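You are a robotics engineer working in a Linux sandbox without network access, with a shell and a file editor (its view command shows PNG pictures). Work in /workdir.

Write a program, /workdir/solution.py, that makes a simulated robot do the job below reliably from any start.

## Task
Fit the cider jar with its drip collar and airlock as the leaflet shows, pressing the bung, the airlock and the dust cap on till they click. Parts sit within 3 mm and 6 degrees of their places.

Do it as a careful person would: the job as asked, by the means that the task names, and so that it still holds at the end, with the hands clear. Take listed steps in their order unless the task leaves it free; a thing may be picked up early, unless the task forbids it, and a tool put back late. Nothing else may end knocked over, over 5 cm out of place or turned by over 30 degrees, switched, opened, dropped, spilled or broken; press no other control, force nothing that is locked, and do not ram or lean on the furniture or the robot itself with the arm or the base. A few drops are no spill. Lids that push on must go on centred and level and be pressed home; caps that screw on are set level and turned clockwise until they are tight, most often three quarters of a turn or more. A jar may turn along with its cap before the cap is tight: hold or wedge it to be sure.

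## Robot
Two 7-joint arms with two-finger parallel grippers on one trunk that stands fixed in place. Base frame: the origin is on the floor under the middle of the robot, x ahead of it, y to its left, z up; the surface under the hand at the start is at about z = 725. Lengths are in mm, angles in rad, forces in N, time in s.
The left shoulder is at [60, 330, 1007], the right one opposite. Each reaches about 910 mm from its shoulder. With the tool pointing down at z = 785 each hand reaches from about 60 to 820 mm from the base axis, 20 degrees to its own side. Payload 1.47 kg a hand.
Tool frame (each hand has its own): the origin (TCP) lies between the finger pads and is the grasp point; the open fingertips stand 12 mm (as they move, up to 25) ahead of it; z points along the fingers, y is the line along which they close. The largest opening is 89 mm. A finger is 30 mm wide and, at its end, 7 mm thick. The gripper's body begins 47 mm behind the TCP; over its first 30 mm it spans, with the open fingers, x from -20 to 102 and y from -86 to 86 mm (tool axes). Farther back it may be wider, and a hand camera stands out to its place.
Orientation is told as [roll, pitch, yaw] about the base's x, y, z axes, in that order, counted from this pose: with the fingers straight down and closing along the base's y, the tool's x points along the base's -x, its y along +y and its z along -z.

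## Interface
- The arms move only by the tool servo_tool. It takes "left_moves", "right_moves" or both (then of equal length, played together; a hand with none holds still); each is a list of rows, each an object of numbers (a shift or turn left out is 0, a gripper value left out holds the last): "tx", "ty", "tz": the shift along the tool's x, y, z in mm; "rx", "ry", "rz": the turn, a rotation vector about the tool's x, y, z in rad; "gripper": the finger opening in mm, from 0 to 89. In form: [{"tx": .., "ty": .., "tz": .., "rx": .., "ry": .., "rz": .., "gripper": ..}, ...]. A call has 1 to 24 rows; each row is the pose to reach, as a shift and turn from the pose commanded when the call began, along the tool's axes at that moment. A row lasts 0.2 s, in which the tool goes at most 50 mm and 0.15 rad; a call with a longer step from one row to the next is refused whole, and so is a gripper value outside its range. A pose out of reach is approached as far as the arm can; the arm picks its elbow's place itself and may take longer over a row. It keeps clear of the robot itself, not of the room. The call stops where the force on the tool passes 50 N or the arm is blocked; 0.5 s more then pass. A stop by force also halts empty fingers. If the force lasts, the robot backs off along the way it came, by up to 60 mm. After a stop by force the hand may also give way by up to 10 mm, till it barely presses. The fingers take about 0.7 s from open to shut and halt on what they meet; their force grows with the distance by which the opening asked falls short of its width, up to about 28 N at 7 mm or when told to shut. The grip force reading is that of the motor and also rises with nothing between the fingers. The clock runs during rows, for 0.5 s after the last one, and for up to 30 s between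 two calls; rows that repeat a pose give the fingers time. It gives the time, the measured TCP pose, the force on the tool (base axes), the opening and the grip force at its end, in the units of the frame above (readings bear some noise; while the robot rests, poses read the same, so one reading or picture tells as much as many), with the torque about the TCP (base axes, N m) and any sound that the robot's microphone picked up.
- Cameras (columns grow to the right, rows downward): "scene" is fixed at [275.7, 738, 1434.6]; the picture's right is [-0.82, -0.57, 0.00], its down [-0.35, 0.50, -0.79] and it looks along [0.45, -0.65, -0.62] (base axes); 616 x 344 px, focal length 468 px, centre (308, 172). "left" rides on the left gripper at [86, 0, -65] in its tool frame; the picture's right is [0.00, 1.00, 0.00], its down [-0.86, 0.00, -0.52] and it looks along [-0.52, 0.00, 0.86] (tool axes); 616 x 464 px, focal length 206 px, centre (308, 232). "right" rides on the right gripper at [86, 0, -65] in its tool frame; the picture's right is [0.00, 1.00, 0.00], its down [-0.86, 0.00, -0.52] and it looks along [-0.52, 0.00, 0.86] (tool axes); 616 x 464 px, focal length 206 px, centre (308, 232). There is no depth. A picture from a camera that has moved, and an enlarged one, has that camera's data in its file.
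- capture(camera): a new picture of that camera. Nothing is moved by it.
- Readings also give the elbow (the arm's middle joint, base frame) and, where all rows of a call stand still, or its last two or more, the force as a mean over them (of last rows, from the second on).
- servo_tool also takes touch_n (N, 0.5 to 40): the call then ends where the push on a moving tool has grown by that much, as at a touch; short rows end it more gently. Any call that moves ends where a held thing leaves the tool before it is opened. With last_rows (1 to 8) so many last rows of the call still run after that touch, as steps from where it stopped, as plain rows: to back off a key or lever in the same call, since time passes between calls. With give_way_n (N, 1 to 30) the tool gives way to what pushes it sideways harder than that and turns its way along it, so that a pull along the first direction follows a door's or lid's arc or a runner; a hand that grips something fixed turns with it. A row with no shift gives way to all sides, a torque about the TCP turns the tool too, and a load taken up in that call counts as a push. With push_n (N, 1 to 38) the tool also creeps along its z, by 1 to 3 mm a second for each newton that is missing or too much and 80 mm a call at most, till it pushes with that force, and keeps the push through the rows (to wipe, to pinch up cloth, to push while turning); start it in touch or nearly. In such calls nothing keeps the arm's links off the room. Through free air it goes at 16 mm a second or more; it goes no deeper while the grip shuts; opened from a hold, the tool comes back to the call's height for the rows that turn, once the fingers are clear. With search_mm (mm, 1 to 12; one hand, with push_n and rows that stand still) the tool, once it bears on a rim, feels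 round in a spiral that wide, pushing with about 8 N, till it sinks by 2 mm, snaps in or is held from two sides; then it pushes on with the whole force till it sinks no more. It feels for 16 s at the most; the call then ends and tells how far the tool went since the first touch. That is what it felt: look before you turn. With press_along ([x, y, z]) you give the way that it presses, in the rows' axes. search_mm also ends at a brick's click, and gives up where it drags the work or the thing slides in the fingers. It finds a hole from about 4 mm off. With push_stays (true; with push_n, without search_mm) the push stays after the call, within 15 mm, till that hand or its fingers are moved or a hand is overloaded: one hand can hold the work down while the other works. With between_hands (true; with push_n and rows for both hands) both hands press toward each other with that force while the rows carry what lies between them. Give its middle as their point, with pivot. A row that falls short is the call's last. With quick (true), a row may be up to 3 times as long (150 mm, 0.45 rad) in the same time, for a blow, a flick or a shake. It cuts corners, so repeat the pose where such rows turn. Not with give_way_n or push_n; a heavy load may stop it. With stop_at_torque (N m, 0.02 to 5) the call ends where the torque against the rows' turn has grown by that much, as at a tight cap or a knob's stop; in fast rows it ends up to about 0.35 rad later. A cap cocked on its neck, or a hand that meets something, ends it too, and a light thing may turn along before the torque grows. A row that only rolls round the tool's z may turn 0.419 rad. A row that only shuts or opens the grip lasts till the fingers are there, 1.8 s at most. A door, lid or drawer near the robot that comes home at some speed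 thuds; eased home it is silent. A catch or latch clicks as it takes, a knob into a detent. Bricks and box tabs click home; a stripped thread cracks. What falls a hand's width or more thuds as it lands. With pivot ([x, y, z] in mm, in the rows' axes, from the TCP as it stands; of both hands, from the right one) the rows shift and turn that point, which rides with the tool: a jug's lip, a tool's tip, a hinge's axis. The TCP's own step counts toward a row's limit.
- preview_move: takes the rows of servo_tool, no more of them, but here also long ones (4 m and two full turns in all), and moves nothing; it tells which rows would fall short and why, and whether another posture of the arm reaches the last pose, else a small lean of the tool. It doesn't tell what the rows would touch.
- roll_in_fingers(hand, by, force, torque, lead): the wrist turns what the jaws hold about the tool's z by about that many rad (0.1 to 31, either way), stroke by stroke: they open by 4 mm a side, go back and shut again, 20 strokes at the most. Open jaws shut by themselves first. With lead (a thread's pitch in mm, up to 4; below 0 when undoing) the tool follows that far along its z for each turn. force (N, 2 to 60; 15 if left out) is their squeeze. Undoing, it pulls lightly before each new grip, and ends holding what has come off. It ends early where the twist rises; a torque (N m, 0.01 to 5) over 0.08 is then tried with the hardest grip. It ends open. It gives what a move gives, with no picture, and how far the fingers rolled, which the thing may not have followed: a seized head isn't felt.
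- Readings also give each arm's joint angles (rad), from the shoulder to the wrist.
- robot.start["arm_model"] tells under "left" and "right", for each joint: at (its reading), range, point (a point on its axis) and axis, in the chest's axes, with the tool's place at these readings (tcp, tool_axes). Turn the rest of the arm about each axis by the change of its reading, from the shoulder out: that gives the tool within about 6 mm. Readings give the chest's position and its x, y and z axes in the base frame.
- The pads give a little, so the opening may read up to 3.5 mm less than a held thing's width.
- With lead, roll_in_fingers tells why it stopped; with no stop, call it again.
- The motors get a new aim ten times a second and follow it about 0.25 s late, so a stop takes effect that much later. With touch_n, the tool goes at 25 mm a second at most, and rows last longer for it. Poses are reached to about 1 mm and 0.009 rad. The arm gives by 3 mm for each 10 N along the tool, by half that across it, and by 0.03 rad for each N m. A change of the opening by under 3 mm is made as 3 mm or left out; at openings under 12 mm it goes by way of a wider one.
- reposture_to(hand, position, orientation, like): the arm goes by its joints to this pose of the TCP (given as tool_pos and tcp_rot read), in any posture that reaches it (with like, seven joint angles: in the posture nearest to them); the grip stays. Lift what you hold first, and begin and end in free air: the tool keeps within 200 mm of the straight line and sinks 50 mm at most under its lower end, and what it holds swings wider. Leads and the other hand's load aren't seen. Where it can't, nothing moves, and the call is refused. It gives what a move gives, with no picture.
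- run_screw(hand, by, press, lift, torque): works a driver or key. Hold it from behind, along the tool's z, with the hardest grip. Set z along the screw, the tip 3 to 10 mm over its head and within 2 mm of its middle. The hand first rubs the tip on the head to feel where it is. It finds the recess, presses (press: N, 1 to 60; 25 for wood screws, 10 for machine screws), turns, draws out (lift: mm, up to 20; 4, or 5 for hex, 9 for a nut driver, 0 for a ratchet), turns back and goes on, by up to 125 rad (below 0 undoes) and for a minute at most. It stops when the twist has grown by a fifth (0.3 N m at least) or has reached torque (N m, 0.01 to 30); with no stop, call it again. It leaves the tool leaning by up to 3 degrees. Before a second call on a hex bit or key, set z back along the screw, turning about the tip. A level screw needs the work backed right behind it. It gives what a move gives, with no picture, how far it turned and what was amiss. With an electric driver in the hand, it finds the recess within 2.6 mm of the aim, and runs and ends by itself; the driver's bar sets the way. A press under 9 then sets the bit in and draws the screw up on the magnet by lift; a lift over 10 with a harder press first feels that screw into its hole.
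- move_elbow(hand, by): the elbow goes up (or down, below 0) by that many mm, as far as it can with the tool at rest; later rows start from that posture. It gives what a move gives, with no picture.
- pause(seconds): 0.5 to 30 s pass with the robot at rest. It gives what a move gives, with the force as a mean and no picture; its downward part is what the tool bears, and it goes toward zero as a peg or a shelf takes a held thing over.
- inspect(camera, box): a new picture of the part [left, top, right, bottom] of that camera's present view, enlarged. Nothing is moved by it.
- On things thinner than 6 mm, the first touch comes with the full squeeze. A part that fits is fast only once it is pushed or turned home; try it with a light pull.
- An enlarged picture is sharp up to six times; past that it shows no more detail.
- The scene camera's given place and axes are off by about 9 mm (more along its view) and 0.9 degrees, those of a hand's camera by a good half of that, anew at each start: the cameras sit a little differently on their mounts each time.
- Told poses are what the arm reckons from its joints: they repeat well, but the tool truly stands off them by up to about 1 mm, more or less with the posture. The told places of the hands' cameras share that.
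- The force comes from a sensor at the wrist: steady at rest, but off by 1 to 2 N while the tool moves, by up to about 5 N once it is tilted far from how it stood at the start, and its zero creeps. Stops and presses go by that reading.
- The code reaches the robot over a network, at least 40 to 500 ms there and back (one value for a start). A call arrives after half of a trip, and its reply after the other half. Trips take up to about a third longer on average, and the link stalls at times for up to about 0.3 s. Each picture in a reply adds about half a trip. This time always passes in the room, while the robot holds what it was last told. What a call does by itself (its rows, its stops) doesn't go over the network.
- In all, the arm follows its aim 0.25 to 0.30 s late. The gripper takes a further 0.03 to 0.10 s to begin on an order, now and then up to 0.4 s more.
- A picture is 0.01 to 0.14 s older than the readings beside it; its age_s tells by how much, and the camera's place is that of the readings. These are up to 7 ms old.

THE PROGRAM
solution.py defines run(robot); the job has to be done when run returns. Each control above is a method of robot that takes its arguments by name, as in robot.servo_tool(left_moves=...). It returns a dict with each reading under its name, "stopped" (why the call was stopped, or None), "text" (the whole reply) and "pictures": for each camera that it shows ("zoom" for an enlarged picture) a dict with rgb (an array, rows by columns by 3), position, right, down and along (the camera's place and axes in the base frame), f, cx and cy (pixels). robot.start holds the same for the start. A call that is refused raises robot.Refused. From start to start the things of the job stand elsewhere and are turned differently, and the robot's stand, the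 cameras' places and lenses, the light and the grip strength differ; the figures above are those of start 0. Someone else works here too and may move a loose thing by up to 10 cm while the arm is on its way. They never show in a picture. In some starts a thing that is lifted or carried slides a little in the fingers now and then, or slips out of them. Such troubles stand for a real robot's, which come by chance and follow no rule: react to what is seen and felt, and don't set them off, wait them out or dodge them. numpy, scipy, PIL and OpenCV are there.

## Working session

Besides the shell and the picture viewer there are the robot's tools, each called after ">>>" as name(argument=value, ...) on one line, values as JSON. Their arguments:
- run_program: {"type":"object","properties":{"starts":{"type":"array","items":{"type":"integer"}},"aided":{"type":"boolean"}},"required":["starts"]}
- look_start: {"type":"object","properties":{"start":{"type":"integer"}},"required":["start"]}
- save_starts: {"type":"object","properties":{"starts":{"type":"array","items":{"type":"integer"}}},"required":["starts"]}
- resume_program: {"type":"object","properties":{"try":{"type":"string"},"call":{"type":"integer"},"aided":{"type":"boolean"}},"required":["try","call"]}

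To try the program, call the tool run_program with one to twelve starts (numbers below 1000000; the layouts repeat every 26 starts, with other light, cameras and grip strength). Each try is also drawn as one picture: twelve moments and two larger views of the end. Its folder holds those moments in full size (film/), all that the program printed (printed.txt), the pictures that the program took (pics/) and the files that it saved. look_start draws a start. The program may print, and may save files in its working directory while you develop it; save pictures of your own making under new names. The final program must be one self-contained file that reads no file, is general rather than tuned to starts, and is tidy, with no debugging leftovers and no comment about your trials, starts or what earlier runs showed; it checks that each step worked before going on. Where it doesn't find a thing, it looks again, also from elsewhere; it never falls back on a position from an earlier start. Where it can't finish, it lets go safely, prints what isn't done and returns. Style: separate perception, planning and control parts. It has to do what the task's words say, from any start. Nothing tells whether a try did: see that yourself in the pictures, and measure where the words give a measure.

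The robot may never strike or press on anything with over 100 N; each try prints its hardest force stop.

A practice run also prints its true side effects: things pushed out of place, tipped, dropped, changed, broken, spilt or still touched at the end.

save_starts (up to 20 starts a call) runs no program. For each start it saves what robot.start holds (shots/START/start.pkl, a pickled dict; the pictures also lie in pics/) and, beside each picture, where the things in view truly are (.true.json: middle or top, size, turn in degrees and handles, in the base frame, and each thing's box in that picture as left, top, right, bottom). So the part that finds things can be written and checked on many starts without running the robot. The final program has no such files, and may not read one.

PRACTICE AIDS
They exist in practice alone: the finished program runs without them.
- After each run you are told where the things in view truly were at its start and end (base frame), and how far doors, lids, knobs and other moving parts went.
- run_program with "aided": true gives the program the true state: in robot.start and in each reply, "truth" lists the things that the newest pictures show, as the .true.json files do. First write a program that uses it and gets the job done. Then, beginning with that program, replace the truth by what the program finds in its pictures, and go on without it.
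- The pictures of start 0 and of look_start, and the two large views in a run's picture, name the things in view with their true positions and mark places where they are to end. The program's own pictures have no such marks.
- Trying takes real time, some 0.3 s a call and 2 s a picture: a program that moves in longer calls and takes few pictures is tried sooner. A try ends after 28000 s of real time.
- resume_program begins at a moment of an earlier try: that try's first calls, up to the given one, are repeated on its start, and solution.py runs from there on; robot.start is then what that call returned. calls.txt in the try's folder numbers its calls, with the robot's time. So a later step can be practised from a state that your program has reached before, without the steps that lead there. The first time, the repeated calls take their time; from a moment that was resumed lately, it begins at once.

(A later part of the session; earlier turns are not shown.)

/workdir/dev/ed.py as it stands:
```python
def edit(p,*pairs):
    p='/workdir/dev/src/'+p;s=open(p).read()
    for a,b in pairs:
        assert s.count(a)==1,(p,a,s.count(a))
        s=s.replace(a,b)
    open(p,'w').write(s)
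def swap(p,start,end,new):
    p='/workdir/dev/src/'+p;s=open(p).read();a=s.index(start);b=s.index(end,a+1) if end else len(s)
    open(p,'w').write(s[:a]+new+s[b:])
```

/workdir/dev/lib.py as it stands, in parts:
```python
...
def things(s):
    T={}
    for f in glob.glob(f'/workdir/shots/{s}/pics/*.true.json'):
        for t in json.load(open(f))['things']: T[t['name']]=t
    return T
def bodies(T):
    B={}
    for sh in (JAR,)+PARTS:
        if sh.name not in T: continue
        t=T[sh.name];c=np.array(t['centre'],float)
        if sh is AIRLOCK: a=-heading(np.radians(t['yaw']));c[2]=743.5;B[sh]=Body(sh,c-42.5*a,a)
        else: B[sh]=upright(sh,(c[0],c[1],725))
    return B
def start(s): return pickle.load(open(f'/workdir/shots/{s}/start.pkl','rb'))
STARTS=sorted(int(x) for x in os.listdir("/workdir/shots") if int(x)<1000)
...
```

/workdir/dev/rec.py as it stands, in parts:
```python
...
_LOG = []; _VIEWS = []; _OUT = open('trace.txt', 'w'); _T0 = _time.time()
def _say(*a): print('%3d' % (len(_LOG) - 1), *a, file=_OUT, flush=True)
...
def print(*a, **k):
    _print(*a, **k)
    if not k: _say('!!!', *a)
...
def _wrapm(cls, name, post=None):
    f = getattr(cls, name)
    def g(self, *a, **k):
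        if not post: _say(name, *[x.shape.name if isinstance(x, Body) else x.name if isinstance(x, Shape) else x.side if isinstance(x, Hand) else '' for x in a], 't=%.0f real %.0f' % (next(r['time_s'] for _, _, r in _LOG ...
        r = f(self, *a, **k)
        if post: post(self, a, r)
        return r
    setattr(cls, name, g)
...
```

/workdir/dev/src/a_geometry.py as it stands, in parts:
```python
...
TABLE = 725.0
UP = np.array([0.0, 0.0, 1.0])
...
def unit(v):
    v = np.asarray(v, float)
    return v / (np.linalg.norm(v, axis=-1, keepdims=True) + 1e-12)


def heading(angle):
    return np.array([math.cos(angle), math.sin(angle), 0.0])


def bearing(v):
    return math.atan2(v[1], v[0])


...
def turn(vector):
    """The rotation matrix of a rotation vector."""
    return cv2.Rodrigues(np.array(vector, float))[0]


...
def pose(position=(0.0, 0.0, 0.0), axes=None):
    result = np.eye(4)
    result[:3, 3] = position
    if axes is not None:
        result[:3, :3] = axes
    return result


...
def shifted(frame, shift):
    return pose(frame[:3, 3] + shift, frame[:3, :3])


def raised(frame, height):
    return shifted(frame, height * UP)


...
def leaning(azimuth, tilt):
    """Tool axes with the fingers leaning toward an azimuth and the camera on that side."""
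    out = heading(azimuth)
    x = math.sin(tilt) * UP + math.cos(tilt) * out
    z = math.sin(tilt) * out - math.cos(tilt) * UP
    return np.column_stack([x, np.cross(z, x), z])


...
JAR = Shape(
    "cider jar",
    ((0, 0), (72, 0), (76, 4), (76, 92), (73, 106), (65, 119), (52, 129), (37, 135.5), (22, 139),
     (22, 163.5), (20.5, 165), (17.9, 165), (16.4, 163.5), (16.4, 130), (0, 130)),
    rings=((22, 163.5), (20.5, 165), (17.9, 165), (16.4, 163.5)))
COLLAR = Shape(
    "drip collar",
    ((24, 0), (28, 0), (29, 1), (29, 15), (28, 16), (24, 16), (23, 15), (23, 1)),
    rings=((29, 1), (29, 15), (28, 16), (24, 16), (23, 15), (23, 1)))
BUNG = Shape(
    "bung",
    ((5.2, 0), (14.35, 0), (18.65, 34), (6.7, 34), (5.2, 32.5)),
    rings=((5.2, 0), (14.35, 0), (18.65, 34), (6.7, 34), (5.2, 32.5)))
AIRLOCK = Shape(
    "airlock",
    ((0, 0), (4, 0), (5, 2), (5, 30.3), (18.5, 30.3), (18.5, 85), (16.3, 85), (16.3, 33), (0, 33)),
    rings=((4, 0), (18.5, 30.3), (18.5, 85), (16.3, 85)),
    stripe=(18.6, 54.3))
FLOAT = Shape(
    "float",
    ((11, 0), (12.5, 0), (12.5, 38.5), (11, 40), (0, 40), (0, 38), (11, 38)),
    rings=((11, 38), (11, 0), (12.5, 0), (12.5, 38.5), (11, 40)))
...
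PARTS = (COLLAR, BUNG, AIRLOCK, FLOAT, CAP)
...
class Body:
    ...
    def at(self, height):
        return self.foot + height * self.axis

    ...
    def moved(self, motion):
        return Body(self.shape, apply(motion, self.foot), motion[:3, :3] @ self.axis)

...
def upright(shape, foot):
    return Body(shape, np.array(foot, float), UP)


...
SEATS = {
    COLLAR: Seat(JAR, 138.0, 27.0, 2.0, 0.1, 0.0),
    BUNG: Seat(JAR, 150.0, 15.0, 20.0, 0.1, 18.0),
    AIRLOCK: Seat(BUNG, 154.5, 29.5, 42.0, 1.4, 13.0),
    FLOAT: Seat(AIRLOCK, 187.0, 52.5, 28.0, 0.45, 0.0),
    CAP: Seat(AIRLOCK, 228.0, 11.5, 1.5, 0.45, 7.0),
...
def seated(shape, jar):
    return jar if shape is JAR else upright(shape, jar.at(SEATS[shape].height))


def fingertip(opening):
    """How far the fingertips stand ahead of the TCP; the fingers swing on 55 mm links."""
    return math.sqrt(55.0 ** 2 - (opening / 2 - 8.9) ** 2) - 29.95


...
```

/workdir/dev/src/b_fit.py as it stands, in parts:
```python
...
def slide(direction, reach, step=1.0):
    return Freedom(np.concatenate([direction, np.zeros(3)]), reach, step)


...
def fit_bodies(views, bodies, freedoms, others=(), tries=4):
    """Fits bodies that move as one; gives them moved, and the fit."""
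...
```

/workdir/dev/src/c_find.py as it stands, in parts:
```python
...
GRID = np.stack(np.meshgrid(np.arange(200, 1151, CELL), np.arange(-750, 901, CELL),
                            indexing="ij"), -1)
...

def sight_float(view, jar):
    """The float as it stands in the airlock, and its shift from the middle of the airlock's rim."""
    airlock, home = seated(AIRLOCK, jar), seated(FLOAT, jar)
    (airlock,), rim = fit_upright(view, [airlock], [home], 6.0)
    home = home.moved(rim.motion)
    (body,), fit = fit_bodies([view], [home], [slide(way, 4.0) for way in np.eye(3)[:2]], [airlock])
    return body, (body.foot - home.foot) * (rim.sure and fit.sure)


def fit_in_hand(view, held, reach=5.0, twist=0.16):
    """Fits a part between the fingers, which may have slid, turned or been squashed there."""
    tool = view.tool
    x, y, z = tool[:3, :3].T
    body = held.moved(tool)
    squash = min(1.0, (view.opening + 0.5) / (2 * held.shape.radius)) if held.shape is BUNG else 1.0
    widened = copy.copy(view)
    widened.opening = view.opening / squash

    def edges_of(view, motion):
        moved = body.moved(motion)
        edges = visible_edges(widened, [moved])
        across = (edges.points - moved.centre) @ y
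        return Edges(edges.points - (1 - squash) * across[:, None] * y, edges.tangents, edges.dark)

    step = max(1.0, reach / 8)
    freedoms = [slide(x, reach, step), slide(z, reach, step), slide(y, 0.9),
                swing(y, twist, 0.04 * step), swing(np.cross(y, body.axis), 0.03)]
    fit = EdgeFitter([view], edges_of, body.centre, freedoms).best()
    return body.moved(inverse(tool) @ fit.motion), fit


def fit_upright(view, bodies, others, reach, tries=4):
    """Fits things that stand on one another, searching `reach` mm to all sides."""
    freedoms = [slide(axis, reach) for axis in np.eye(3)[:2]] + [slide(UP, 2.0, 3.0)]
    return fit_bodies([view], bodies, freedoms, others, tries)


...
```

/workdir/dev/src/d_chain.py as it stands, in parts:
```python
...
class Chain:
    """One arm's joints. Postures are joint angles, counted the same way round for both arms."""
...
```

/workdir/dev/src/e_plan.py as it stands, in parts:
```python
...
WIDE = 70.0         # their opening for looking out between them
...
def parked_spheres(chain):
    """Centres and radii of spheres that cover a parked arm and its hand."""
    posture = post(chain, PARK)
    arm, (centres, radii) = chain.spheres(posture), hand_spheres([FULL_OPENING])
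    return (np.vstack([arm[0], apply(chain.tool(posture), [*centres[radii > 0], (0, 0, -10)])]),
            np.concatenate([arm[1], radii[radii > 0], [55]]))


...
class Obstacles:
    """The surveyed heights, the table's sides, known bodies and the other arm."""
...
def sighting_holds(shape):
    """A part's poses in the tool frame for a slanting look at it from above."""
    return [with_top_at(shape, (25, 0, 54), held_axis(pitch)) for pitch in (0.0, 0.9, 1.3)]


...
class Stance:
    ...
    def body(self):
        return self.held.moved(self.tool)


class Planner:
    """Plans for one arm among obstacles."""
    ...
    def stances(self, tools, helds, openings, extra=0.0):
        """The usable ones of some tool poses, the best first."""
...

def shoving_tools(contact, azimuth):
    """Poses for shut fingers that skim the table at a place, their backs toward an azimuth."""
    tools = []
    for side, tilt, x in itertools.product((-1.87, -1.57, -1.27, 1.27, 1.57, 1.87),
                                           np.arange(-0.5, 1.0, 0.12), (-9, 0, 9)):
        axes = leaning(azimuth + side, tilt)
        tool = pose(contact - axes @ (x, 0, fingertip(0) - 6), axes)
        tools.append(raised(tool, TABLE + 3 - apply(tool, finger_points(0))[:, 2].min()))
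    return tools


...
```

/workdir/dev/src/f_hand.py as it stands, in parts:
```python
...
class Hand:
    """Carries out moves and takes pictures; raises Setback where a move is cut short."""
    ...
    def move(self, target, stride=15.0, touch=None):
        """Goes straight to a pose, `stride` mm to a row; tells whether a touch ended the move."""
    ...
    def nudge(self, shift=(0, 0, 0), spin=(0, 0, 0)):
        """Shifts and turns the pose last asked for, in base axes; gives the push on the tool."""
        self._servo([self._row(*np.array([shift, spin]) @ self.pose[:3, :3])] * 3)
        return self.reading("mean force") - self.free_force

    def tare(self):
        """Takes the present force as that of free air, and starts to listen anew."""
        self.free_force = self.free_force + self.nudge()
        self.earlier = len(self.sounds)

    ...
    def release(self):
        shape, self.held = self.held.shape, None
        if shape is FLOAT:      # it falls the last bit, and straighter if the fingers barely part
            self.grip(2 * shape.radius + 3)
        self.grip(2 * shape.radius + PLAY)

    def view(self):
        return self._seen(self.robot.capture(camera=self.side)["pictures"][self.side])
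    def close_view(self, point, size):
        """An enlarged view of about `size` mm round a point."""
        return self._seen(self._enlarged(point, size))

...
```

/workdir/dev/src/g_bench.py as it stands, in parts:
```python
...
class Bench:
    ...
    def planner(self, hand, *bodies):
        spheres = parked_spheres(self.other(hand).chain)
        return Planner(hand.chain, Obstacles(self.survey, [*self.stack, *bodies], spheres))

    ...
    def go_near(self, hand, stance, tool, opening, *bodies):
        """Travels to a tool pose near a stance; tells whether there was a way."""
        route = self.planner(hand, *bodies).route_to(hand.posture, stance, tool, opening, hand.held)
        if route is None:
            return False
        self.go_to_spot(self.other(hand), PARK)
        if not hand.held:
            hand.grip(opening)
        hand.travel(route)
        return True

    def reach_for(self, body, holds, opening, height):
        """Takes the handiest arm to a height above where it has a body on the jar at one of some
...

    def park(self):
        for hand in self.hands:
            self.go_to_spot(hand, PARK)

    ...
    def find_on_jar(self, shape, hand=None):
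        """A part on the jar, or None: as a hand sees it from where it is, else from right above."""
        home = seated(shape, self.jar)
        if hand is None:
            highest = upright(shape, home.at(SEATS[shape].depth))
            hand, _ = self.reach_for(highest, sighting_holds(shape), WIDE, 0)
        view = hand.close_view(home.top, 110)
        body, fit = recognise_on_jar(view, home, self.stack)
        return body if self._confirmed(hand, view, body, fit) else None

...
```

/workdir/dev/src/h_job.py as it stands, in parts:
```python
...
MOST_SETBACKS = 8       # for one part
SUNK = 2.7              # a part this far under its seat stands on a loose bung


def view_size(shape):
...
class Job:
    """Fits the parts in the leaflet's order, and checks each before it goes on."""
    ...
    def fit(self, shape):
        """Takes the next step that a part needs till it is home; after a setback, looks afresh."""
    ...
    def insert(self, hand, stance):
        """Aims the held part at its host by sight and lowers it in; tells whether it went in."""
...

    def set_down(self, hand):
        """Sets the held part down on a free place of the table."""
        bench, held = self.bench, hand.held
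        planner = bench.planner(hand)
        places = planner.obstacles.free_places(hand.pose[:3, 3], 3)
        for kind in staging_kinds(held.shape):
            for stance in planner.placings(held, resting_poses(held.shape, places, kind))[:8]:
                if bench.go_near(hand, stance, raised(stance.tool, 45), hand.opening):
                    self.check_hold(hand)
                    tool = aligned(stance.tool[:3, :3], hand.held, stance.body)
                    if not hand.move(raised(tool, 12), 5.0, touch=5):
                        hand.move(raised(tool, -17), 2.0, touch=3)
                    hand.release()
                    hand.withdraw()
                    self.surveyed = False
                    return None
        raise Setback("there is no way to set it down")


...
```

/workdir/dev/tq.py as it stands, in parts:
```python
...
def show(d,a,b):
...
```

```bash
cd /workdir; ls runs | tail -30; cat runs/050*/trace.txt | grep -v nudge | tail -60; grep -n "def fit_bodies" -A40 dev/src/*.py | head -120
```

```text
040_start73
040_start74
041_start52
041_start54
041_start55
041_start56
041_start58
041_start59
041_start60
041_start61
041_start63
041_start66
041_start71
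041_start72
042_start1040
042_start1041
042_start1042
042_start1043
042_start1044
042_start1045
042_start1046
042_start1047
042_start1048
042_start1049
042_start1050
042_start1051
047_start1051
048_start1051
049_start1051
050_start1041
  2 look_round t=327 real 630
  6       grip left 25.0 -> 24.9 0.1
  8       grip left 70.0 -> 70.5 0.1
  9 calibrate True [ 74.85  -1.15 -58.56]
 12       grip right 25.0 -> 24.9 0.1
 14       grip right 70.0 -> 69.9 0.0
 15 calibrate True [ 85.5   -0.19 -60.71]
 43     recognise_jar cider jar [645.85 211.84 807.5 ] [0. 0. 1.] sup 0.72 n 426 ev 115  ERR [ 1.85 -0.16  0.5 ] 1.3s
 44       grip left 70.0 -> 70.5 0.1
 47     fit_upright airlock [645.19 211.47 921.39] [0. 0. 1.] sup 0.84 n 240 ev 94  ERR [ 1.19 -0.53 -0.61] 0.1s
 47 offset [-1.2  -3.19  0.  ] ([643.0, 208.0, 932.0], 0, [644.0, 212.0, 922.0])
 48       grip left 50.0 -> 49.6 0.0
 50 stance 0.0668961035627822 left [ 0.71 -0.04  0.71 -0.06 -1.    0.    0.71 -0.04 -0.71]
 51     fit_upright airlock [645.57 211.45 922.67] [0. 0. 1.] sup 0.79 n 181 ev 62  ERR [ 1.57 -0.55  0.67] 0.1s
 51 offset here [-1.09 -3.21  0.  ] [ 0.49 -0.04  1.29]
 61 contact at 0.3575455255892166 ([643.0, 208.0, 932.0], 0, [644.0, 212.0, 922.0])
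 62 drag Fw 0.85 Fz 2.59 moved -0.3 ([643.0, 209.0, 932.0], 1, [644.0, 212.0, 922.0])
 63 drag Fw 0.96 Fz 3.01 moved -0.8 ([643.0, 209.0, 932.0], 1, [644.0, 212.0, 922.0])
 64 drag Fw 1.04 Fz 3.19 moved -1.8 ([643.0, 210.0, 933.0], 3, [644.0, 212.0, 922.0])
 65 drag Fw 1.00 Fz 3.31 moved -2.9 ([644.0, 210.0, 933.0], 4, [644.0, 212.0, 922.0])
 69     fit_upright airlock [645.52 211.61 922.35] [0. 0. 1.] sup 0.77 n 178 ev 57  ERR [ 1.52 -0.39  0.35] 0.1s
 69 offset after [-0.98 -3.14  0.  ] ([643.0, 209.0, 932.0], 0, [644.0, 212.0, 922.0])
 70       grip left 50.0 -> 49.6 0.1
 71 stance 0.02742678611356951 left [ 0.71  0.21  0.68 -0.   -0.96  0.3   0.71 -0.21 -0.68]
 72     fit_upright airlock [645.57 212.04 922.38] [0. 0. 1.] sup 0.96 n 43 ev 22  ERR [1.57 0.04 0.38] 0.1s
 72 offset here [0. 0. 0.] [1.02 3.57 0.03]
 80 contact at 2.1839816179560785 ([643.0, 209.0, 932.0], 0, [644.0, 212.0, 922.0])
 81 drag Fw 0.50 Fz 1.90 moved -1.3 ([643.0, 209.0, 932.0], 1, [644.0, 212.0, 922.0])
 82 drag Fw 0.47 Fz 1.72 moved -1.3 ([643.0, 209.0, 932.0], 1, [644.0, 212.0, 922.0])
 83 drag Fw 0.66 Fz 2.32 moved -2.9 ([644.0, 209.0, 932.0], 1, [644.0, 212.0, 922.0])
 84 drag Fw 0.53 Fz 1.85 moved -3.7 ([644.0, 210.0, 933.0], 2, [644.0, 212.0, 922.0])
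 85 drag Fw 0.42 Fz 1.88 moved -4.7 ([644.0, 211.0, 933.0], 4, [644.0, 212.0, 922.0])
 89     fit_upright airlock [645.42 211.66 922.11] [0. 0. 1.] sup 0.96 n 50 ev 26  ERR [ 1.42 -0.34  0.11] 0.1s
 89 offset after [-0.58 -2.62  0.  ] ([644.0, 209.0, 932.0], 0, [644.0, 212.0, 922.0])
 90       grip left 50.0 -> 49.6 0.0
 91 stance 0.04228441653665832 left [ 0.69  0.27  0.68  0.08 -0.95  0.3   0.72 -0.15 -0.68]
 92     fit_upright airlock [645.7  211.89 922.55] [0. 0. 1.] sup 0.96 n 45 ev 23  ERR [ 1.7  -0.11  0.55] 0.1s
 92 offset here [0. 0. 0.] [0.86 2.85 0.44]
101 contact at 1.1164196822841177 ([644.0, 209.0, 932.0], 0, [644.0, 212.0, 922.0])
102 drag Fw 0.43 Fz 2.88 moved -0.9 ([644.0, 209.0, 932.0], 0, [644.0, 212.0, 922.0])
103 drag Fw 0.59 Fz 2.74 moved -1.8 ([644.0, 210.0, 932.0], 0, [644.0, 212.0, 922.0])
104 drag Fw 0.50 Fz 2.70 moved -3.2 ([644.0, 210.0, 932.0], 0, [644.0, 212.0, 922.0])
105 drag Fw 0.46 Fz 2.57 moved -4.2 ([644.0, 210.0, 932.0], 0, [644.0, 212.0, 922.0])
106 drag Fw 0.60 Fz 2.46 moved -5.0 ([644.0, 211.0, 932.0], 0, [644.0, 212.0, 922.0])
107 drag Fw 0.39 Fz 2.33 moved -6.1 ([644.0, 211.0, 932.0], 2, [644.0, 212.0, 922.0])
111     fit_upright airlock [645.72 211.85 922.4 ] [0. 0. 1.] sup 0.94 n 51 ev 25  ERR [ 1.72 -0.15  0.4 ] 0.1s
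111 offset after [ 0. -0.  0.] ([644.0, 211.0, 932.0], 0, [644.0, 212.0, 922.0])
dev/src/b_fit.py:285:def fit_bodies(views, bodies, freedoms, others=(), tries=4):
dev/src/b_fit.py-286-    """Fits bodies that move as one; gives them moved, and the fit."""
dev/src/b_fit.py-287-    def edges_of(view, motion):
dev/src/b_fit.py-288-        return visible_edges(view, [body.moved(motion) for body in bodies], others)
dev/src/b_fit.py-289-
dev/src/b_fit.py-290-    fit = EdgeFitter(views, edges_of, bodies[0].centre, freedoms).best(tries)
dev/src/b_fit.py-291-    return [body.moved(fit.motion) for body in bodies], fit
dev/src/b_fit.py-292-
dev/src/b_fit.py-293-
dev/src/b_fit.py-294-def finger_edges(opening):
dev/src/b_fit.py-295-    """The outlines of the fingers that the hand's own camera sees, in the tool frame."""
dev/src/b_fit.py-296-    lines = (((-15.25, 0.05, -6), (-15.25, 0.05, -32), 20),
dev/src/b_fit.py-297-             ((-10, 0.05, -1.04), (10, 0.05, -1.04), 16),
dev/src/b_fit.py-298-             ((15.45, 7.04, -4), (15.45, 7.04, -14), 12),
dev/src/b_fit.py-299-             ((14.45, 3, -1.22), (14.45, 6, -1.22), 12),
dev/src/b_fit.py-300-             ((15.45, 3, -39.85), (15.45, 6, -39.85), 8))
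dev/src/b_fit.py-301-    pieces = []
dev/src/b_fit.py-302-    for side, (start, end, count) in itertools.product((1, -1), lines):
dev/src/b_fit.py-303-        points = np.linspace(start, end, count) + (0, opening / 2, fingertip(opening))
dev/src/b_fit.py-304-        points[:, 1] *= side
dev/src/b_fit.py-305-        pieces.append((points, points[1] - points[0], False))
dev/src/b_fit.py-306-    return joined_edges(pieces)
dev/src/b_fit.py-307-
dev/src/b_fit.py-308-
dev/src/b_fit.py-309-def calibrate_mount(pictures, openings):
dev/src/b_fit.py-310-    """Finds a hand camera's true pose from pictures of its own fingers; gives it and the fit."""
dev/src/b_fit.py-311-    def edges_of(view, motion):
dev/src/b_fit.py-312-        edges = finger_edges(view.opening).moved(motion)
dev/src/b_fit.py-313-        return edges[view.shows(view.project(edges.points))]
dev/src/b_fit.py-314-
dev/src/b_fit.py-315-    mount = CAMERA
dev/src/b_fit.py-316-    for reach in (11.0, 0.9):
dev/src/b_fit.py-317-        views = [View(taken_from(picture, pose()), mount, opening)
dev/src/b_fit.py-318-                 for picture, opening in zip(pictures, openings)]
dev/src/b_fit.py-319-        freedoms = ([slide(axis, reach) for axis in np.eye(3)]
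dev/src/b_fit.py-320-                    + [swing(axis, 0.012) for axis in np.eye(3)])
dev/src/b_fit.py-321-        fit = EdgeFitter(views, edges_of, np.zeros(3), freedoms).best()
dev/src/b_fit.py-322-        mount = inverse(fit.motion) @ mount
dev/src/b_fit.py-323-    return mount, fit
dev/src/b_fit.py-324-
dev/src/b_fit.py-325-
```

```bash
cd /workdir; sed -n 190,297p dev/src/c_find.py; cat dev/t51.py
```

```text
    def _places_of(self, shape, stack):
        """The likeliest places of a thing, the best first: of its colour, with table round it."""
        height, radius = (120.0, 50.0) if shape is JAR else (12.0, shape.radius)
        votes = self._votes(shape, height, stack)
        if shape is not AIRLOCK:
            votes *= np.where(self.heights >= TABLE + height, 1.0, 0.3)
        votes *= np.where(self.heights < TABLE + height + 130, 1.0, 0.3) * self._over_table(GRID)
        inner, rim = disc(radius), disc(radius + 40) - np.pad(disc(radius + 25), 3)
        scores = (cv2.filter2D(votes, -1, inner / inner.sum())
                  * (0.05 + cv2.filter2D(1.0 * self.bare, -1, rim / rim.sum())) ** 2)
        places = []
        while len(places) < 4 and scores.max() > 0.02:
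            place = GRID[np.unravel_index(scores.argmax(), scores.shape)]
            places.append(np.append(place, TABLE + height))
            scores[np.linalg.norm(GRID - place, axis=-1) < shape.radius + shape.height / 2 + 15] = 0
        return places


def lying(shape, place, azimuth):
    """A part on its side, its middle over a place and its upper end toward an azimuth."""
    (r0, z0), (r1, z1) = max(zip(shape.outside, shape.outside[1:]), key=lambda w: w[1][1] - w[0][1])
    slope = math.atan2(r1 - r0, z1 - z0)
    axis = math.cos(slope) * heading(azimuth) + math.sin(slope) * UP
    level = TABLE + r0 * math.cos(slope) + (shape.height / 2 - z0) * math.sin(slope)
    return Body(shape, np.append(place[:2], level) - shape.height / 2 * axis, axis)


def standing(shape, place, way=1):
    """A part on the table: right way up for `way` 1, upside down for -1."""
    return Body(shape, np.append(place[:2], TABLE + (way < 0) * shape.height), way * UP)


def settled(body, eye, level=TABLE):
    """A body moved onto a level along the line of sight, in which a fit is least sure."""
    sight = body.centre - eye
    return body.moved(pose(sight * (level - body.lowest) / sight[2]))


def refit_resting(view, body, others, reach, twist=0.12, tries=4):
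    """Fits a part that rests on the table, searching `reach` mm round where it was."""
    step = max(1.0, reach / 9)
    if abs(body.axis[2]) > 0.7:
        freedoms = [slide(axis, reach, step) for axis in np.eye(3)[:2]]
    else:
        along = heading(bearing(body.axis))
        freedoms = [slide(np.cross(UP, along), reach, step), swing(UP, twist, 0.06 * step),
                    slide(along, reach * max(1.0, body.shape.height / 50), step)]
    (body,), fit = fit_bodies([view], [body], freedoms + [slide(UP, 2.0, 3.0)], others, tries)
    return body, fit


def best_of(fits):
    return max(fits, key=lambda pair: pair[1].evidence)


def recognise_part(view, shape, place, others):
    """The resting pose near a place that best explains a close view, and its fit."""
    guesses = [standing(shape, place, way) for way in ((1,) if shape is COLLAR else (1, -1))]
    for azimuth in np.arange(12) * math.pi / 6:
        guesses.append(lying(shape, place - 15 * (shape is AIRLOCK) * heading(azimuth), azimuth))
    fits = [refit_resting(view, guess, others, 15.0, 0.3, 2) for guess in guesses]
    fits.sort(key=lambda pair: -pair[1].evidence)
    body, fit = best_of(refit_resting(view, body, others, 3.0) for body, _ in fits[:4])
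    good = LEAST_SUPPORT[shape] + 0.14
    if 0.25 < fit.support < good:
        propped, better = refit_propped(view, body, others)
        if better.support > max(good, fit.support + 0.12):
            return propped, better
    return settled(body, view.eye), fit


def refit_propped(view, body, others):
    """Fits a part that may lean on some low thing, or lie on top of it."""
    leaning_on = fit_freely(view, settled(body, view.eye, TABLE + 5), others, 5.0, 0.45)
    leaning_on = fit_freely(view, settled(leaning_on[0], view.eye), others, 2.0, 0.1)
    perched = [refit_resting(view, settled(body, view.eye, TABLE + height), others, 5.0)
               for height in (14, 28)]
    return best_of([leaning_on, *perched])


def seems_flipped(view, body, fit, others):
    """Whether a part whose outline is alike both ways round fits better the other way."""
    return (body.shape in (FLOAT, CAP)
            and refit_resting(view, body.flipped, others, 3.0)[1].support > fit.support + 0.03)


def recognise_jar(view, place, load, others):
    """The jar near a place and its fit; it bears some parts, and others that may hide it."""
    fits = []
    for x, y in itertools.product((-11, 0, 11), repeat=2):
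        jar = standing(JAR, place + (x, y, 0))
        fits.append(fit_upright(view, [seated(shape, jar) for shape in (JAR, *load)],
                                [seated(shape, jar) for shape in others], 7.0, 2))
    (jar, *_), fit = best_of(fits)
    return standing(JAR, jar.foot), fit


def recognise_on_jar(view, home, others):
    """A part in its seat or caught above it, and its fit."""
    found = fit_freely(view, home, others, 4.0, 0.1)
    if found[1].support > 0.7:
        return found
    heights = np.linspace(0, SEATS[home.shape].depth, 4)[1:]
    caught = [fit_freely(view, upright(home.shape, home.at(height)), others, 12.0, 0.45)
              for height in heights]
    return best_of([found, *caught])


exec(open('/workdir/dev/lib.py').read())
for pat in sys.argv[1:]:
  for d in sorted(glob.glob('/workdir/runs/'+pat)):
    try: R=Run(d)
    except Exception as e: continue
    for i,b,sup,n,err in R.fits('recognise_on_jar'):
        if b.shape is not FLOAT or sup<0.5: continue
        T=[R.truth(j) for j in range(i,min(i+40,len(R.L)))];T=[t for t in T if 'float' in t and 'airlock' in t]
        if not T: continue
        o=np.mean([np.subtract(t['float']['centre'],t['airlock']['centre']) for t in T],0);jar=standing(JAR,np.array(T[0]['airlock']['centre'])+(1,-1,0))
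        v=R.view(i);b2,off=sight_float(v,jar)
        (a,),rim=fit_upright(v,[seated(AIRLOCK,jar)],[seated(FLOAT,jar)],6.0)
        print(d[14:],i,off[:2],o[:2],'err %.1f'%np.linalg.norm((off-o)[:2]),'sup %.2f'%sup,'rim %.2f %d'%(rim.support,rim.count),'along tool y %.1f x %.1f'%(off@v.tool[:3,1],off@np.cross(UP,v.tool[:3,1])))
```

```bash
cd /workdir; cat /tmp/n.py; cat dev/s_res.py; cat > /tmp/e1.py <<'EOF'
import sys; sys.path.insert(0,'/workdir/dev')
from ed import *
import os; os.chdir('/workdir/dev/src')
print(open('/workdir/dev/ed.py').read())
EOF
python3 /tmp/e1.py; cat dev/lib.py | head -60; grep -n "def fit_upright" -A14 dev/src/*.py; grep -n "def sure" -B2 -A5 dev/src/*.py
```

```text
_TRIALS = [(0.8, 0.0, 2.0, 4), (0.8, 0.3, 7.0, 5), (3.0, 0.3, 7.0, 6)]


# scenario: resume with some parts already fitted
def _run(robot):
    for side in ('left', 'right'): robot.start['pictures'][side] = robot.capture(camera=side)['pictures'][side]
    job = Job(robot); b = job.bench; n = _NFIT
    b.fitted += PARTS[:n]; b.sounds += ['snap'] * sum(SEATS[p].force > 0 for p in PARTS[:n])
    for shape in PARTS[n:]:
        if not job.fit(shape): break
        b.fitted.append(shape)
    job.finish()
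def edit(p,*pairs):
    p='/workdir/dev/src/'+p;s=open(p).read()
    for a,b in pairs:
        assert s.count(a)==1,(p,a,s.count(a))
        s=s.replace(a,b)
    open(p,'w').write(s)
def swap(p,start,end,new):
    p='/workdir/dev/src/'+p;s=open(p).read();a=s.index(start);b=s.index(end,a+1) if end else len(s)
    open(p,'w').write(s[:a]+new+s[b:])

import json,glob,pickle,sys,os
for f in sorted(glob.glob('/workdir/dev/src/*.py')): exec(compile(open(f).read(),f,'exec'))
sys.path.insert(0,'/workdir/dev');from mont import mont
np.set_printoptions(precision=2,suppress=True,linewidth=170)
def things(s):
    T={}
    for f in glob.glob(f'/workdir/shots/{s}/pics/*.true.json'):
        for t in json.load(open(f))['things']: T[t['name']]=t
    return T
def bodies(T):
    B={}
    for sh in (JAR,)+PARTS:
        if sh.name not in T: continue
        t=T[sh.name];c=np.array(t['centre'],float)
        if sh is AIRLOCK: a=-heading(np.radians(t['yaw']));c[2]=743.5;B[sh]=Body(sh,c-42.5*a,a)
        else: B[sh]=upright(sh,(c[0],c[1],725))
    return B
def start(s): return pickle.load(open(f'/workdir/shots/{s}/start.pkl','rb'))
STARTS=sorted(int(x) for x in os.listdir("/workdir/shots") if int(x)<1000)
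SURV=sorted(glob.glob('/workdir/runs/02[567]_start*'),key=lambda d:int(d.split('start')[1]))
def survey(d):
    V=pickle.load(open(d+'/views.pkl','rb'));L=pickle.load(open(d+'/calls.pkl','rb'))
    fs=[f for f in sorted(glob.glob(d+'/pics/*.png')) if not f.split('/')[-1].startswith('000')]
    n=[sum(v['side']==s for v in V) for s in('left','right')];cal=fs[:2]+fs[2+n[0]:4+n[0]];fs=[f for f in fs if f not in cal];assert len(fs)==len(V)
    for v,f in zip(V,fs):
        w=View.__new__(View);w.__dict__.update(v['v']);w.rgb=cv2.imread(f)[:,:,::-1].copy();v['v']=w
    s=int(d.split('start')[1]);T={t['name']:t for t in L[0][2]['truth']}
    return s,V,T,cal,L
def overlay(v,bs,others=()):
    im=v.rgb[:,:,::-1].copy();e=visible_edges(v,bs,others)
    if len(e.points):
        px,n,o,f=match_edges(v,e,2.5)
        for u,oo,ff in zip(px,o,f): cv2.circle(im,tuple(np.round(u).astype(int)),1,(0,255,0) if abs(oo)<1 and ff>.6 else (0,255,255) if ff>.6 else (0,0,255),-1)
    return im
import re
class Run:
    def __init__(s,d):
        s.d=d;s.L=pickle.load(open(d+'/calls.pkl','rb'));s.V={i:(side,v) for i,side,v in pickle.load(open(d+'/views.pkl','rb'))};s.tr=open(d+'/trace.txt').read().split('\n');s.tint={}
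        fs=sorted(glob.glob(d+'/pics/*.png'),key=lambda f:int(f.split('/')[-1].split('_')[0]));fs=fs[len(fs)-sum(l[0] in('capture','inspect') for l in s.L):];ids=[i for i,l in enumerate(s.L) if l[0] in('capture','inspect')];s.F=dict(zip(ids,fs));assert len(ids)==len(fs),(d,len(ids),len(fs))
        for i,(side,v) in s.V.items():
            if side not in s.tint: s.tint[side]=table_tint(s.view(i))
    def view(s,i):
        side,v=s.V[i];w=View.__new__(View);w.__dict__.update(v);f=[s.F[i]]
        w.rgb=cv2.imread(f[0])[:,:,::-1].copy();w.side=side;return w
    def truth(s,i): return {t['name']:t for t in s.L[i][2].get('truth',[])}
    def fits(s,name):
        for l in s.tr:
            m=re.match(r' *(\d+) +'+name+r' (.*?) \[(.*?)\] \[(.*?)\] sup (\S+) n (\d+) ev (\S+)(.*)',l)
            if m:
                sh=[x for x in (JAR,)+PARTS if x.name==m.group(2)][0];c=np.array(m.group(3).split(),float);a=unit(np.array(m.group(4).split(),float))
                e=re.search(r'ERR \[(.*?)\]',m.group(8))
                yield int(m.group(1)),Body(sh,c-a*sh.height/2,a),float(m.group(5)),int(m.group(6)),np.array(e.group(1).split(),float) if e else None
def runs(pat): return [Run(d) for d in sorted(glob.glob('/workdir/runs/'+pat))]
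dev/src/c_find.py:329:def fit_upright(view, bodies, others, reach, tries=4):
dev/src/c_find.py-330-    """Fits things that stand on one another, searching `reach` mm to all sides."""
dev/src/c_find.py-331-    freedoms = [slide(axis, reach) for axis in np.eye(3)[:2]] + [slide(UP, 2.0, 3.0)]
dev/src/c_find.py-332-    return fit_bodies([view], bodies, freedoms, others, tries)
dev/src/c_find.py-333-
dev/src/c_find.py-334-
dev/src/c_find.py-335-def fit_freely(view, body, others, reach, twist):
dev/src/c_find.py-336-    """Fits a part that may be shifted and tilted any way."""
dev/src/c_find.py-337-    a, b = np.linalg.svd(body.axis[None])[2][1:]
dev/src/c_find.py-338-    freedoms = ([slide(axis, reach, max(1.0, reach / 4)) for axis in np.eye(3)]
dev/src/c_find.py-339-                + [swing(axis, twist, max(0.06, twist / 3)) for axis in (a, b)])
dev/src/c_find.py-340-    (body,), fit = fit_bodies([view], [body], freedoms, others)
dev/src/c_find.py-341-    return body, fit
dev/src/c_find.py-342-
dev/src/c_find.py-343-
dev/src/b_fit.py-200-
dev/src/b_fit.py-201-    @property
dev/src/b_fit.py:202:    def sure(self):
dev/src/b_fit.py-203-        return self.evidence > 15 or (self.support > 0.85 and self.count >= 20)
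dev/src/b_fit.py-204-
dev/src/b_fit.py-205-
dev/src/b_fit.py-206-class EdgeFitter:
dev/src/b_fit.py-207-    """Moves a model, by a grid search and then by least squares, onto the edges in some views.
```

```bash
cd /workdir; cp -r dev/src dev/src_bak9; cat > /tmp/e1.py <<'EOF'
import sys; sys.path.insert(0,'/workdir/dev')
from ed import *
swap('c_find.py','def sight_float','def fit_in_hand','''def sight_airlock(view, jar):
    """The airlock with the float in it, as its rim shows, or None."""
    (airlock,), fit = fit_upright(view, [seated(AIRLOCK, jar)], [seated(FLOAT, jar)], 6.0)
    return airlock if fit.sure else None


def float_offset(view, jar):
    """How far the float stands from the middle of the airlock, or None if that doesn't show."""
    airlock = sight_airlock(view, jar)
    if airlock is None:
        return None
    home = seated(FLOAT, jar).moved(pose(airlock.foot - seated(AIRLOCK, jar).foot))
    (body,), fit = fit_bodies([view], [home], [slide(way, 4.0) for way in np.eye(3)[:2]], [airlock])
    return body.foot - home.foot if fit.sure else None


''')
edit('e_plan.py',('''def shoving_tools(contact, azimuth):''','''def dragging_options(planner, top, offset):
    """Ways to set a corner of one fingertip on the float, on the side to which it is off from
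    where its top belongs; the finger leans clear of the airlock's rim: (cost, stance)."""
    tools, costs = [], []
    for swerve, side, finger in itertools.product((0.0, -0.3, 0.3), (1, -1), (1, -1)):
        way = heading(bearing(offset) + swerve)
        axes = turn(0.33 * np.cross(way, UP)) @ leaning(bearing(way) + side * 1.57, 0.785)
        y = finger * (WIDE / 2 + 3.5) + 3.0 * np.sign(axes[:, 1] @ way)
        tools.append(pose(top + 9.5 * way - axes @ (-15.0, y, fingertip(WIDE) - 0.45), axes))
        costs.append(3 * abs(swerve))
    return planner.stances(tools, [None] * len(tools), (WIDE,), np.array(costs))


def shoving_tools(contact, azimuth):'''))
EOF
python3 /tmp/e1.py; cat > dev/t52.py <<'EOF'
exec(open('/workdir/dev/lib.py').read())
# reachability of the drag stances for all jars and directions (open table)
class Sv: pass
seen=set()
for s in STARTS:
    if s%26 in seen: continue
    seen.add(s%26)
    st=start(s);jar=bodies(things(s))[JAR]
    chains=[Chain(st['arm_model'][k],st['chest position']) for k in('left','right')]
    sv=Sv();sv.low=np.array([300,-600]);sv.high=np.array([1000,600]);sv.heights=np.full(GRID.shape[:2],TABLE)
    row=[]
    for az in np.arange(12)*math.pi/6:
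        best=np.inf
        for c,o in (chains,chains[::-1]):
            P=Planner(c,Obstacles(sv,[seated(x,jar) for x in (JAR,COLLAR,BUNG)],parked_spheres(o)))
            S=dragging_options(P,seated(FLOAT,jar).top,heading(az))
            if S: best=min(best,S[0].cost)
        row.append(best)
    print(s,jar.foot[:2],np.array(row))
EOF
OMP_NUM_THREADS=1 python3 dev/t52.py
```

```text
0 [676.  97.] [0.18 0.21 0.03 0.12 0.04 0.13 0.15 0.17 0.17 0.01 0.09 0.03]
1 [644. 212.] [0.18 0.28 0.04 0.16 0.   0.1  0.15 0.16 0.21 0.04 0.09 0.01]
2 [694. 135.] [0.2  0.22 0.01 0.1  0.02 0.12 0.16 0.17 0.17 0.01 0.07 0.02]
3 [614. 154.] [0.18 0.26 0.04 0.16 0.01 0.13 0.15 0.17 0.24 0.08 0.12 0.01]
4 [574. 118.] [0.22 0.24 0.19 0.2  0.01 0.15 0.15 0.19 0.24 0.01 0.15 0.01]
5 [657. 174.] [0.2  0.26 0.01 0.12 0.01 0.11 0.15 0.18 0.21 0.01 0.09 0.  ]
6 [502. 208.] [0.18 0.23 0.01 0.2  0.01 0.14 0.16 0.18 0.2  0.01 0.16 0.02]
7 [569. -33.] [0.26 0.03 0.19 0.17 0.15 0.19 0.15 0.15 0.11 0.19 0.2  0.2 ]
8 [599. 141.] [0.19 0.25 0.12 0.17 0.01 0.15 0.14 0.18 0.26 0.09 0.13 0.01]
9 [545.  86.] [0.25 0.25 0.19 0.24 0.02 0.15 0.16 0.15 0.15 0.11 0.18 0.01]
10 [628. 194.] [0.15 0.24 0.04 0.14 0.   0.11 0.16 0.17 0.24 0.01 0.1  0.01]
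11 [485. 127.] [0.25 0.18 0.07 0.2  0.02 0.15 0.16 0.15 0.17 0.03 0.21 0.01]
12 [534. 156.] [0.21 0.24 0.03 0.21 0.01 0.15 0.15 0.2  0.22 0.01 0.16 0.01]
13 [529. 353.] [0.08 0.27 0.15 0.09 0.02 0.08 0.15 0.17 0.19 0.15 0.05 0.04]
14 [476. 131.] [0.25 0.19 0.06 0.2  0.03 0.16 0.16 0.15 0.16 0.06 0.21 0.02]
15 [729. 155.] [0.17 0.2  0.01 0.09 0.02 0.39 0.84 0.15 0.16 0.   0.08 0.02]
16 [720. 137.] [0.19 0.2  0.01 0.1  0.02 0.16 0.5  0.14 0.16 0.01 0.06 0.02]
17 [528.  -9.] [0.27 0.07 0.27 0.2  0.16 0.16 0.16 0.15 0.16 0.2  0.26 0.18]
18 [608.  20.] [0.25 0.15 0.16 0.18 0.11 0.18 0.14 0.18 0.17 0.12 0.15 0.07]
19 [601. 282.] [0.13 0.28 0.06 0.16 0.   0.08 0.15 0.18 0.23 0.17 0.15 0.01]
20 [723. 385.] [0.25 0.23 0.19 0.07 0.17 0.16 1.06 0.16 0.17 0.15 0.03 0.23]
21 [514. -17.] [0.27 0.02 0.26 0.19 0.16 0.15 0.17 0.15 0.16 0.2  0.24 0.12]
22 [522.  83.] [0.26 0.18 0.17 0.22 0.02 0.15 0.16 0.15 0.15 0.1  0.22 0.03]
23 [579. 165.] [0.18 0.26 0.03 0.18 0.   0.14 0.14 0.2  0.25 0.09 0.14 0.01]
24 [540. 208.] [0.17 0.25 0.01 0.19 0.01 0.13 0.15 0.19 0.22 0.01 0.14 0.01]
25 [472.  65.] [0.27 0.05 0.18 0.2  0.02 0.15 0.16 0.15 0.11 0.15 0.27 0.07]
```

```bash
cd /workdir; cat > /tmp/e1.py <<'EOF'
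import sys; sys.path.insert(0,'/workdir/dev')
from ed import *
swap('e_plan.py','def dragging_options','def shoving_tools','''def dragging_stances(planner, top, offset):
    """Stances with one corner of a fingertip on a float whose top is off its place, on the far
    side of its middle; the finger leans clear of the airlock's rim."""
    tools, costs = [], []
    for swerve, side, finger in itertools.product((0.0, -0.3, 0.3), (1, -1), (1, -1)):
        way = heading(bearing(offset) + swerve)
        axes = turn(0.33 * np.cross(way, UP)) @ leaning(bearing(way) + side * 1.57, 0.785)
        y = finger * (WIDE / 2 + 3.5) + 3.0 * np.sign(axes[:, 1] @ way)
        tools.append(pose(top + 9.5 * way - axes @ (-15.0, y, fingertip(WIDE) - 0.45), axes))
        costs.append(3 * abs(swerve))
    return planner.stances(tools, [None] * len(tools), (WIDE,), np.array(costs))


''')
edit('g_bench.py',('''    def park(self):''','''    def hover_over(self, shape):
        """Takes a hand to where it looks down on a part on the jar; gives that hand."""
        highest = upright(shape, seated(shape, self.jar).at(SEATS[shape].depth))
        return self.reach_for(highest, sighting_holds(shape), WIDE, 0)[0]

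    def park(self):'''),
('''        home = seated(shape, self.jar)
        if hand is None:
            highest = upright(shape, home.at(SEATS[shape].depth))
            hand, _ = self.reach_for(highest, sighting_holds(shape), WIDE, 0)
''','''        home, hand = seated(shape, self.jar), hand or self.hover_over(shape)
'''))
edit('h_job.py',('''                else:
                    return True
            except''','''                else:
                    if shape is FLOAT:
                        self.centre_float()
                    return True
            except'''),
('''SUNK = 2.7              # a part this far under its seat stands on a loose bung
''','''SUNK = 2.7              # a part this far under its seat stands on a loose bung
CENTRED = 2.2           # the float may stand this far from the middle of the airlock
'''),
('''    def set_down(self, hand):''','''    def centre_float(self):
        """Looks where the float came down, and draws it away from the airlock's wall."""
        bench = self.bench
        top = seated(FLOAT, bench.jar).top
        hand = min(bench.hands, key=lambda hand: np.linalg.norm(hand.pose[:3, 3] - top))
        for _ in range(8):
            offset = float_offset(hand.close_view(top, 110), bench.jar)
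            if offset is not None:
                if np.linalg.norm(offset) < CENTRED:
                    return
                self.drag(top, offset)
            hand = bench.hover_over(FLOAT)
        print("The float could not be made to stand in the middle of the airlock.")

    def drag(self, top, offset):
        """Rests a fingertip on the float and draws it toward the place where its top belongs."""
        bench, height = self.bench, 20.0
        options = [(stance, hand) for hand in bench.hands
                   for stance in dragging_stances(bench.planner(hand), top + height * UP, offset)]
        for stance, hand in sorted(options, key=lambda option: option[0].cost):
            if bench.go_near(hand, stance, raised(stance.tool, 25), WIDE):
                break
        else:
            return
        airlock = sight_airlock(hand.close_view(top, 90), bench.jar)
        error = airlock.foot - seated(AIRLOCK, bench.jar).foot if airlock else np.zeros(3)
        contact = shifted(stance.tool, error - height * UP)
        hand.move(raised(contact, 16), 5.0, touch=3)
        hand.move(raised(contact, 4), 2.0, touch=2)
        hand.tare()
        force = np.zeros(3)
        for _ in range(16):
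            if force[2] < 2.5:
                force = hand.nudge(-0.5 * UP)
        for _ in range(round(np.linalg.norm(offset)) + 2):
            hand.nudge(-unit(offset))
        hand.move(raised(hand.pose, 4), 0.5)
        hand.move(raised(hand.pose, 40), 5.0)

    def set_down(self, hand):'''))
EOF
python3 /tmp/e1.py; cat > dev/s_drag.py <<'EOF'


# scenario: centre the float, with a record of the truth
def _tr():
    for _, _, r in _LOG[::-1]:
        T = {t['name']: t for t in r.get('truth', [])}
        if 'float' in T: return T['float']['centre'], T['float'].get('tilt'), T.get('airlock', {}).get('centre')
_nudge = Hand.nudge
def _nudge2(self, *a):
    r = _nudge(self, *a); _say('          truth', _tr()); return r
Hand.nudge = _nudge2
_fo = float_offset
def float_offset(*a):
    r = _fo(*a); _say('OFFSET', r, _tr()); return r
_wrapm(Job, 'drag')
def _run(robot):
    for side in ('left', 'right'): robot.start['pictures'][side] = robot.capture(camera=side)['pictures'][side]
    job = Job(robot); b = job.bench; n = 3
    b.fitted += PARTS[:n]; b.sounds += ['snap'] * 2; job.brought.add(FLOAT)
    _say('result', job.fit(FLOAT))
EOF
dev/build.sh dev/rec.py dev/s_drag.py
```

```text
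built
```

>>> resume_program(try="042_start1041", call=232, aided=true)

```text
start 1041: the program ran to its end; ended at 461 s after 101 calls; force stops 0; side effects: none; picture: runs/051_start1041/film.png
truly, at the start (base frame, mm): cider jar middle [644.0, 212.0, 807.0], turned 99.0 degrees; drip collar middle [713.0, 380.0, 733.0], turned 141.0 degrees; float middle [543.0, 84.0, 745.0], turned 51.0 degrees; bung middle [620.0, 380.0, 742.0], turned 159.0 degrees; airlock middle [845.0, 178.0, 743.0], turned 3.0 degrees; dust cap middle [645.0, -163.0, 732.0], turned 24.0 degrees
truly, at the end (base frame, mm): cider jar middle [644.0, 212.0, 807.0], turned 99.0 degrees; drip collar middle [645.0, 211.0, 871.0], turned 129.0 degrees; float middle [644.0, 210.0, 932.0], turned 56.0 degrees; bung middle [644.0, 212.0, 892.0], turned 143.0 degrees; airlock middle [644.0, 212.0, 922.0], turned -77.0 degrees; dust cap middle [645.0, -163.0, 732.0], turned 24.0 degrees; airlock holder middle [740.0, -40.0, 739.0], turned -90.0 degrees
```

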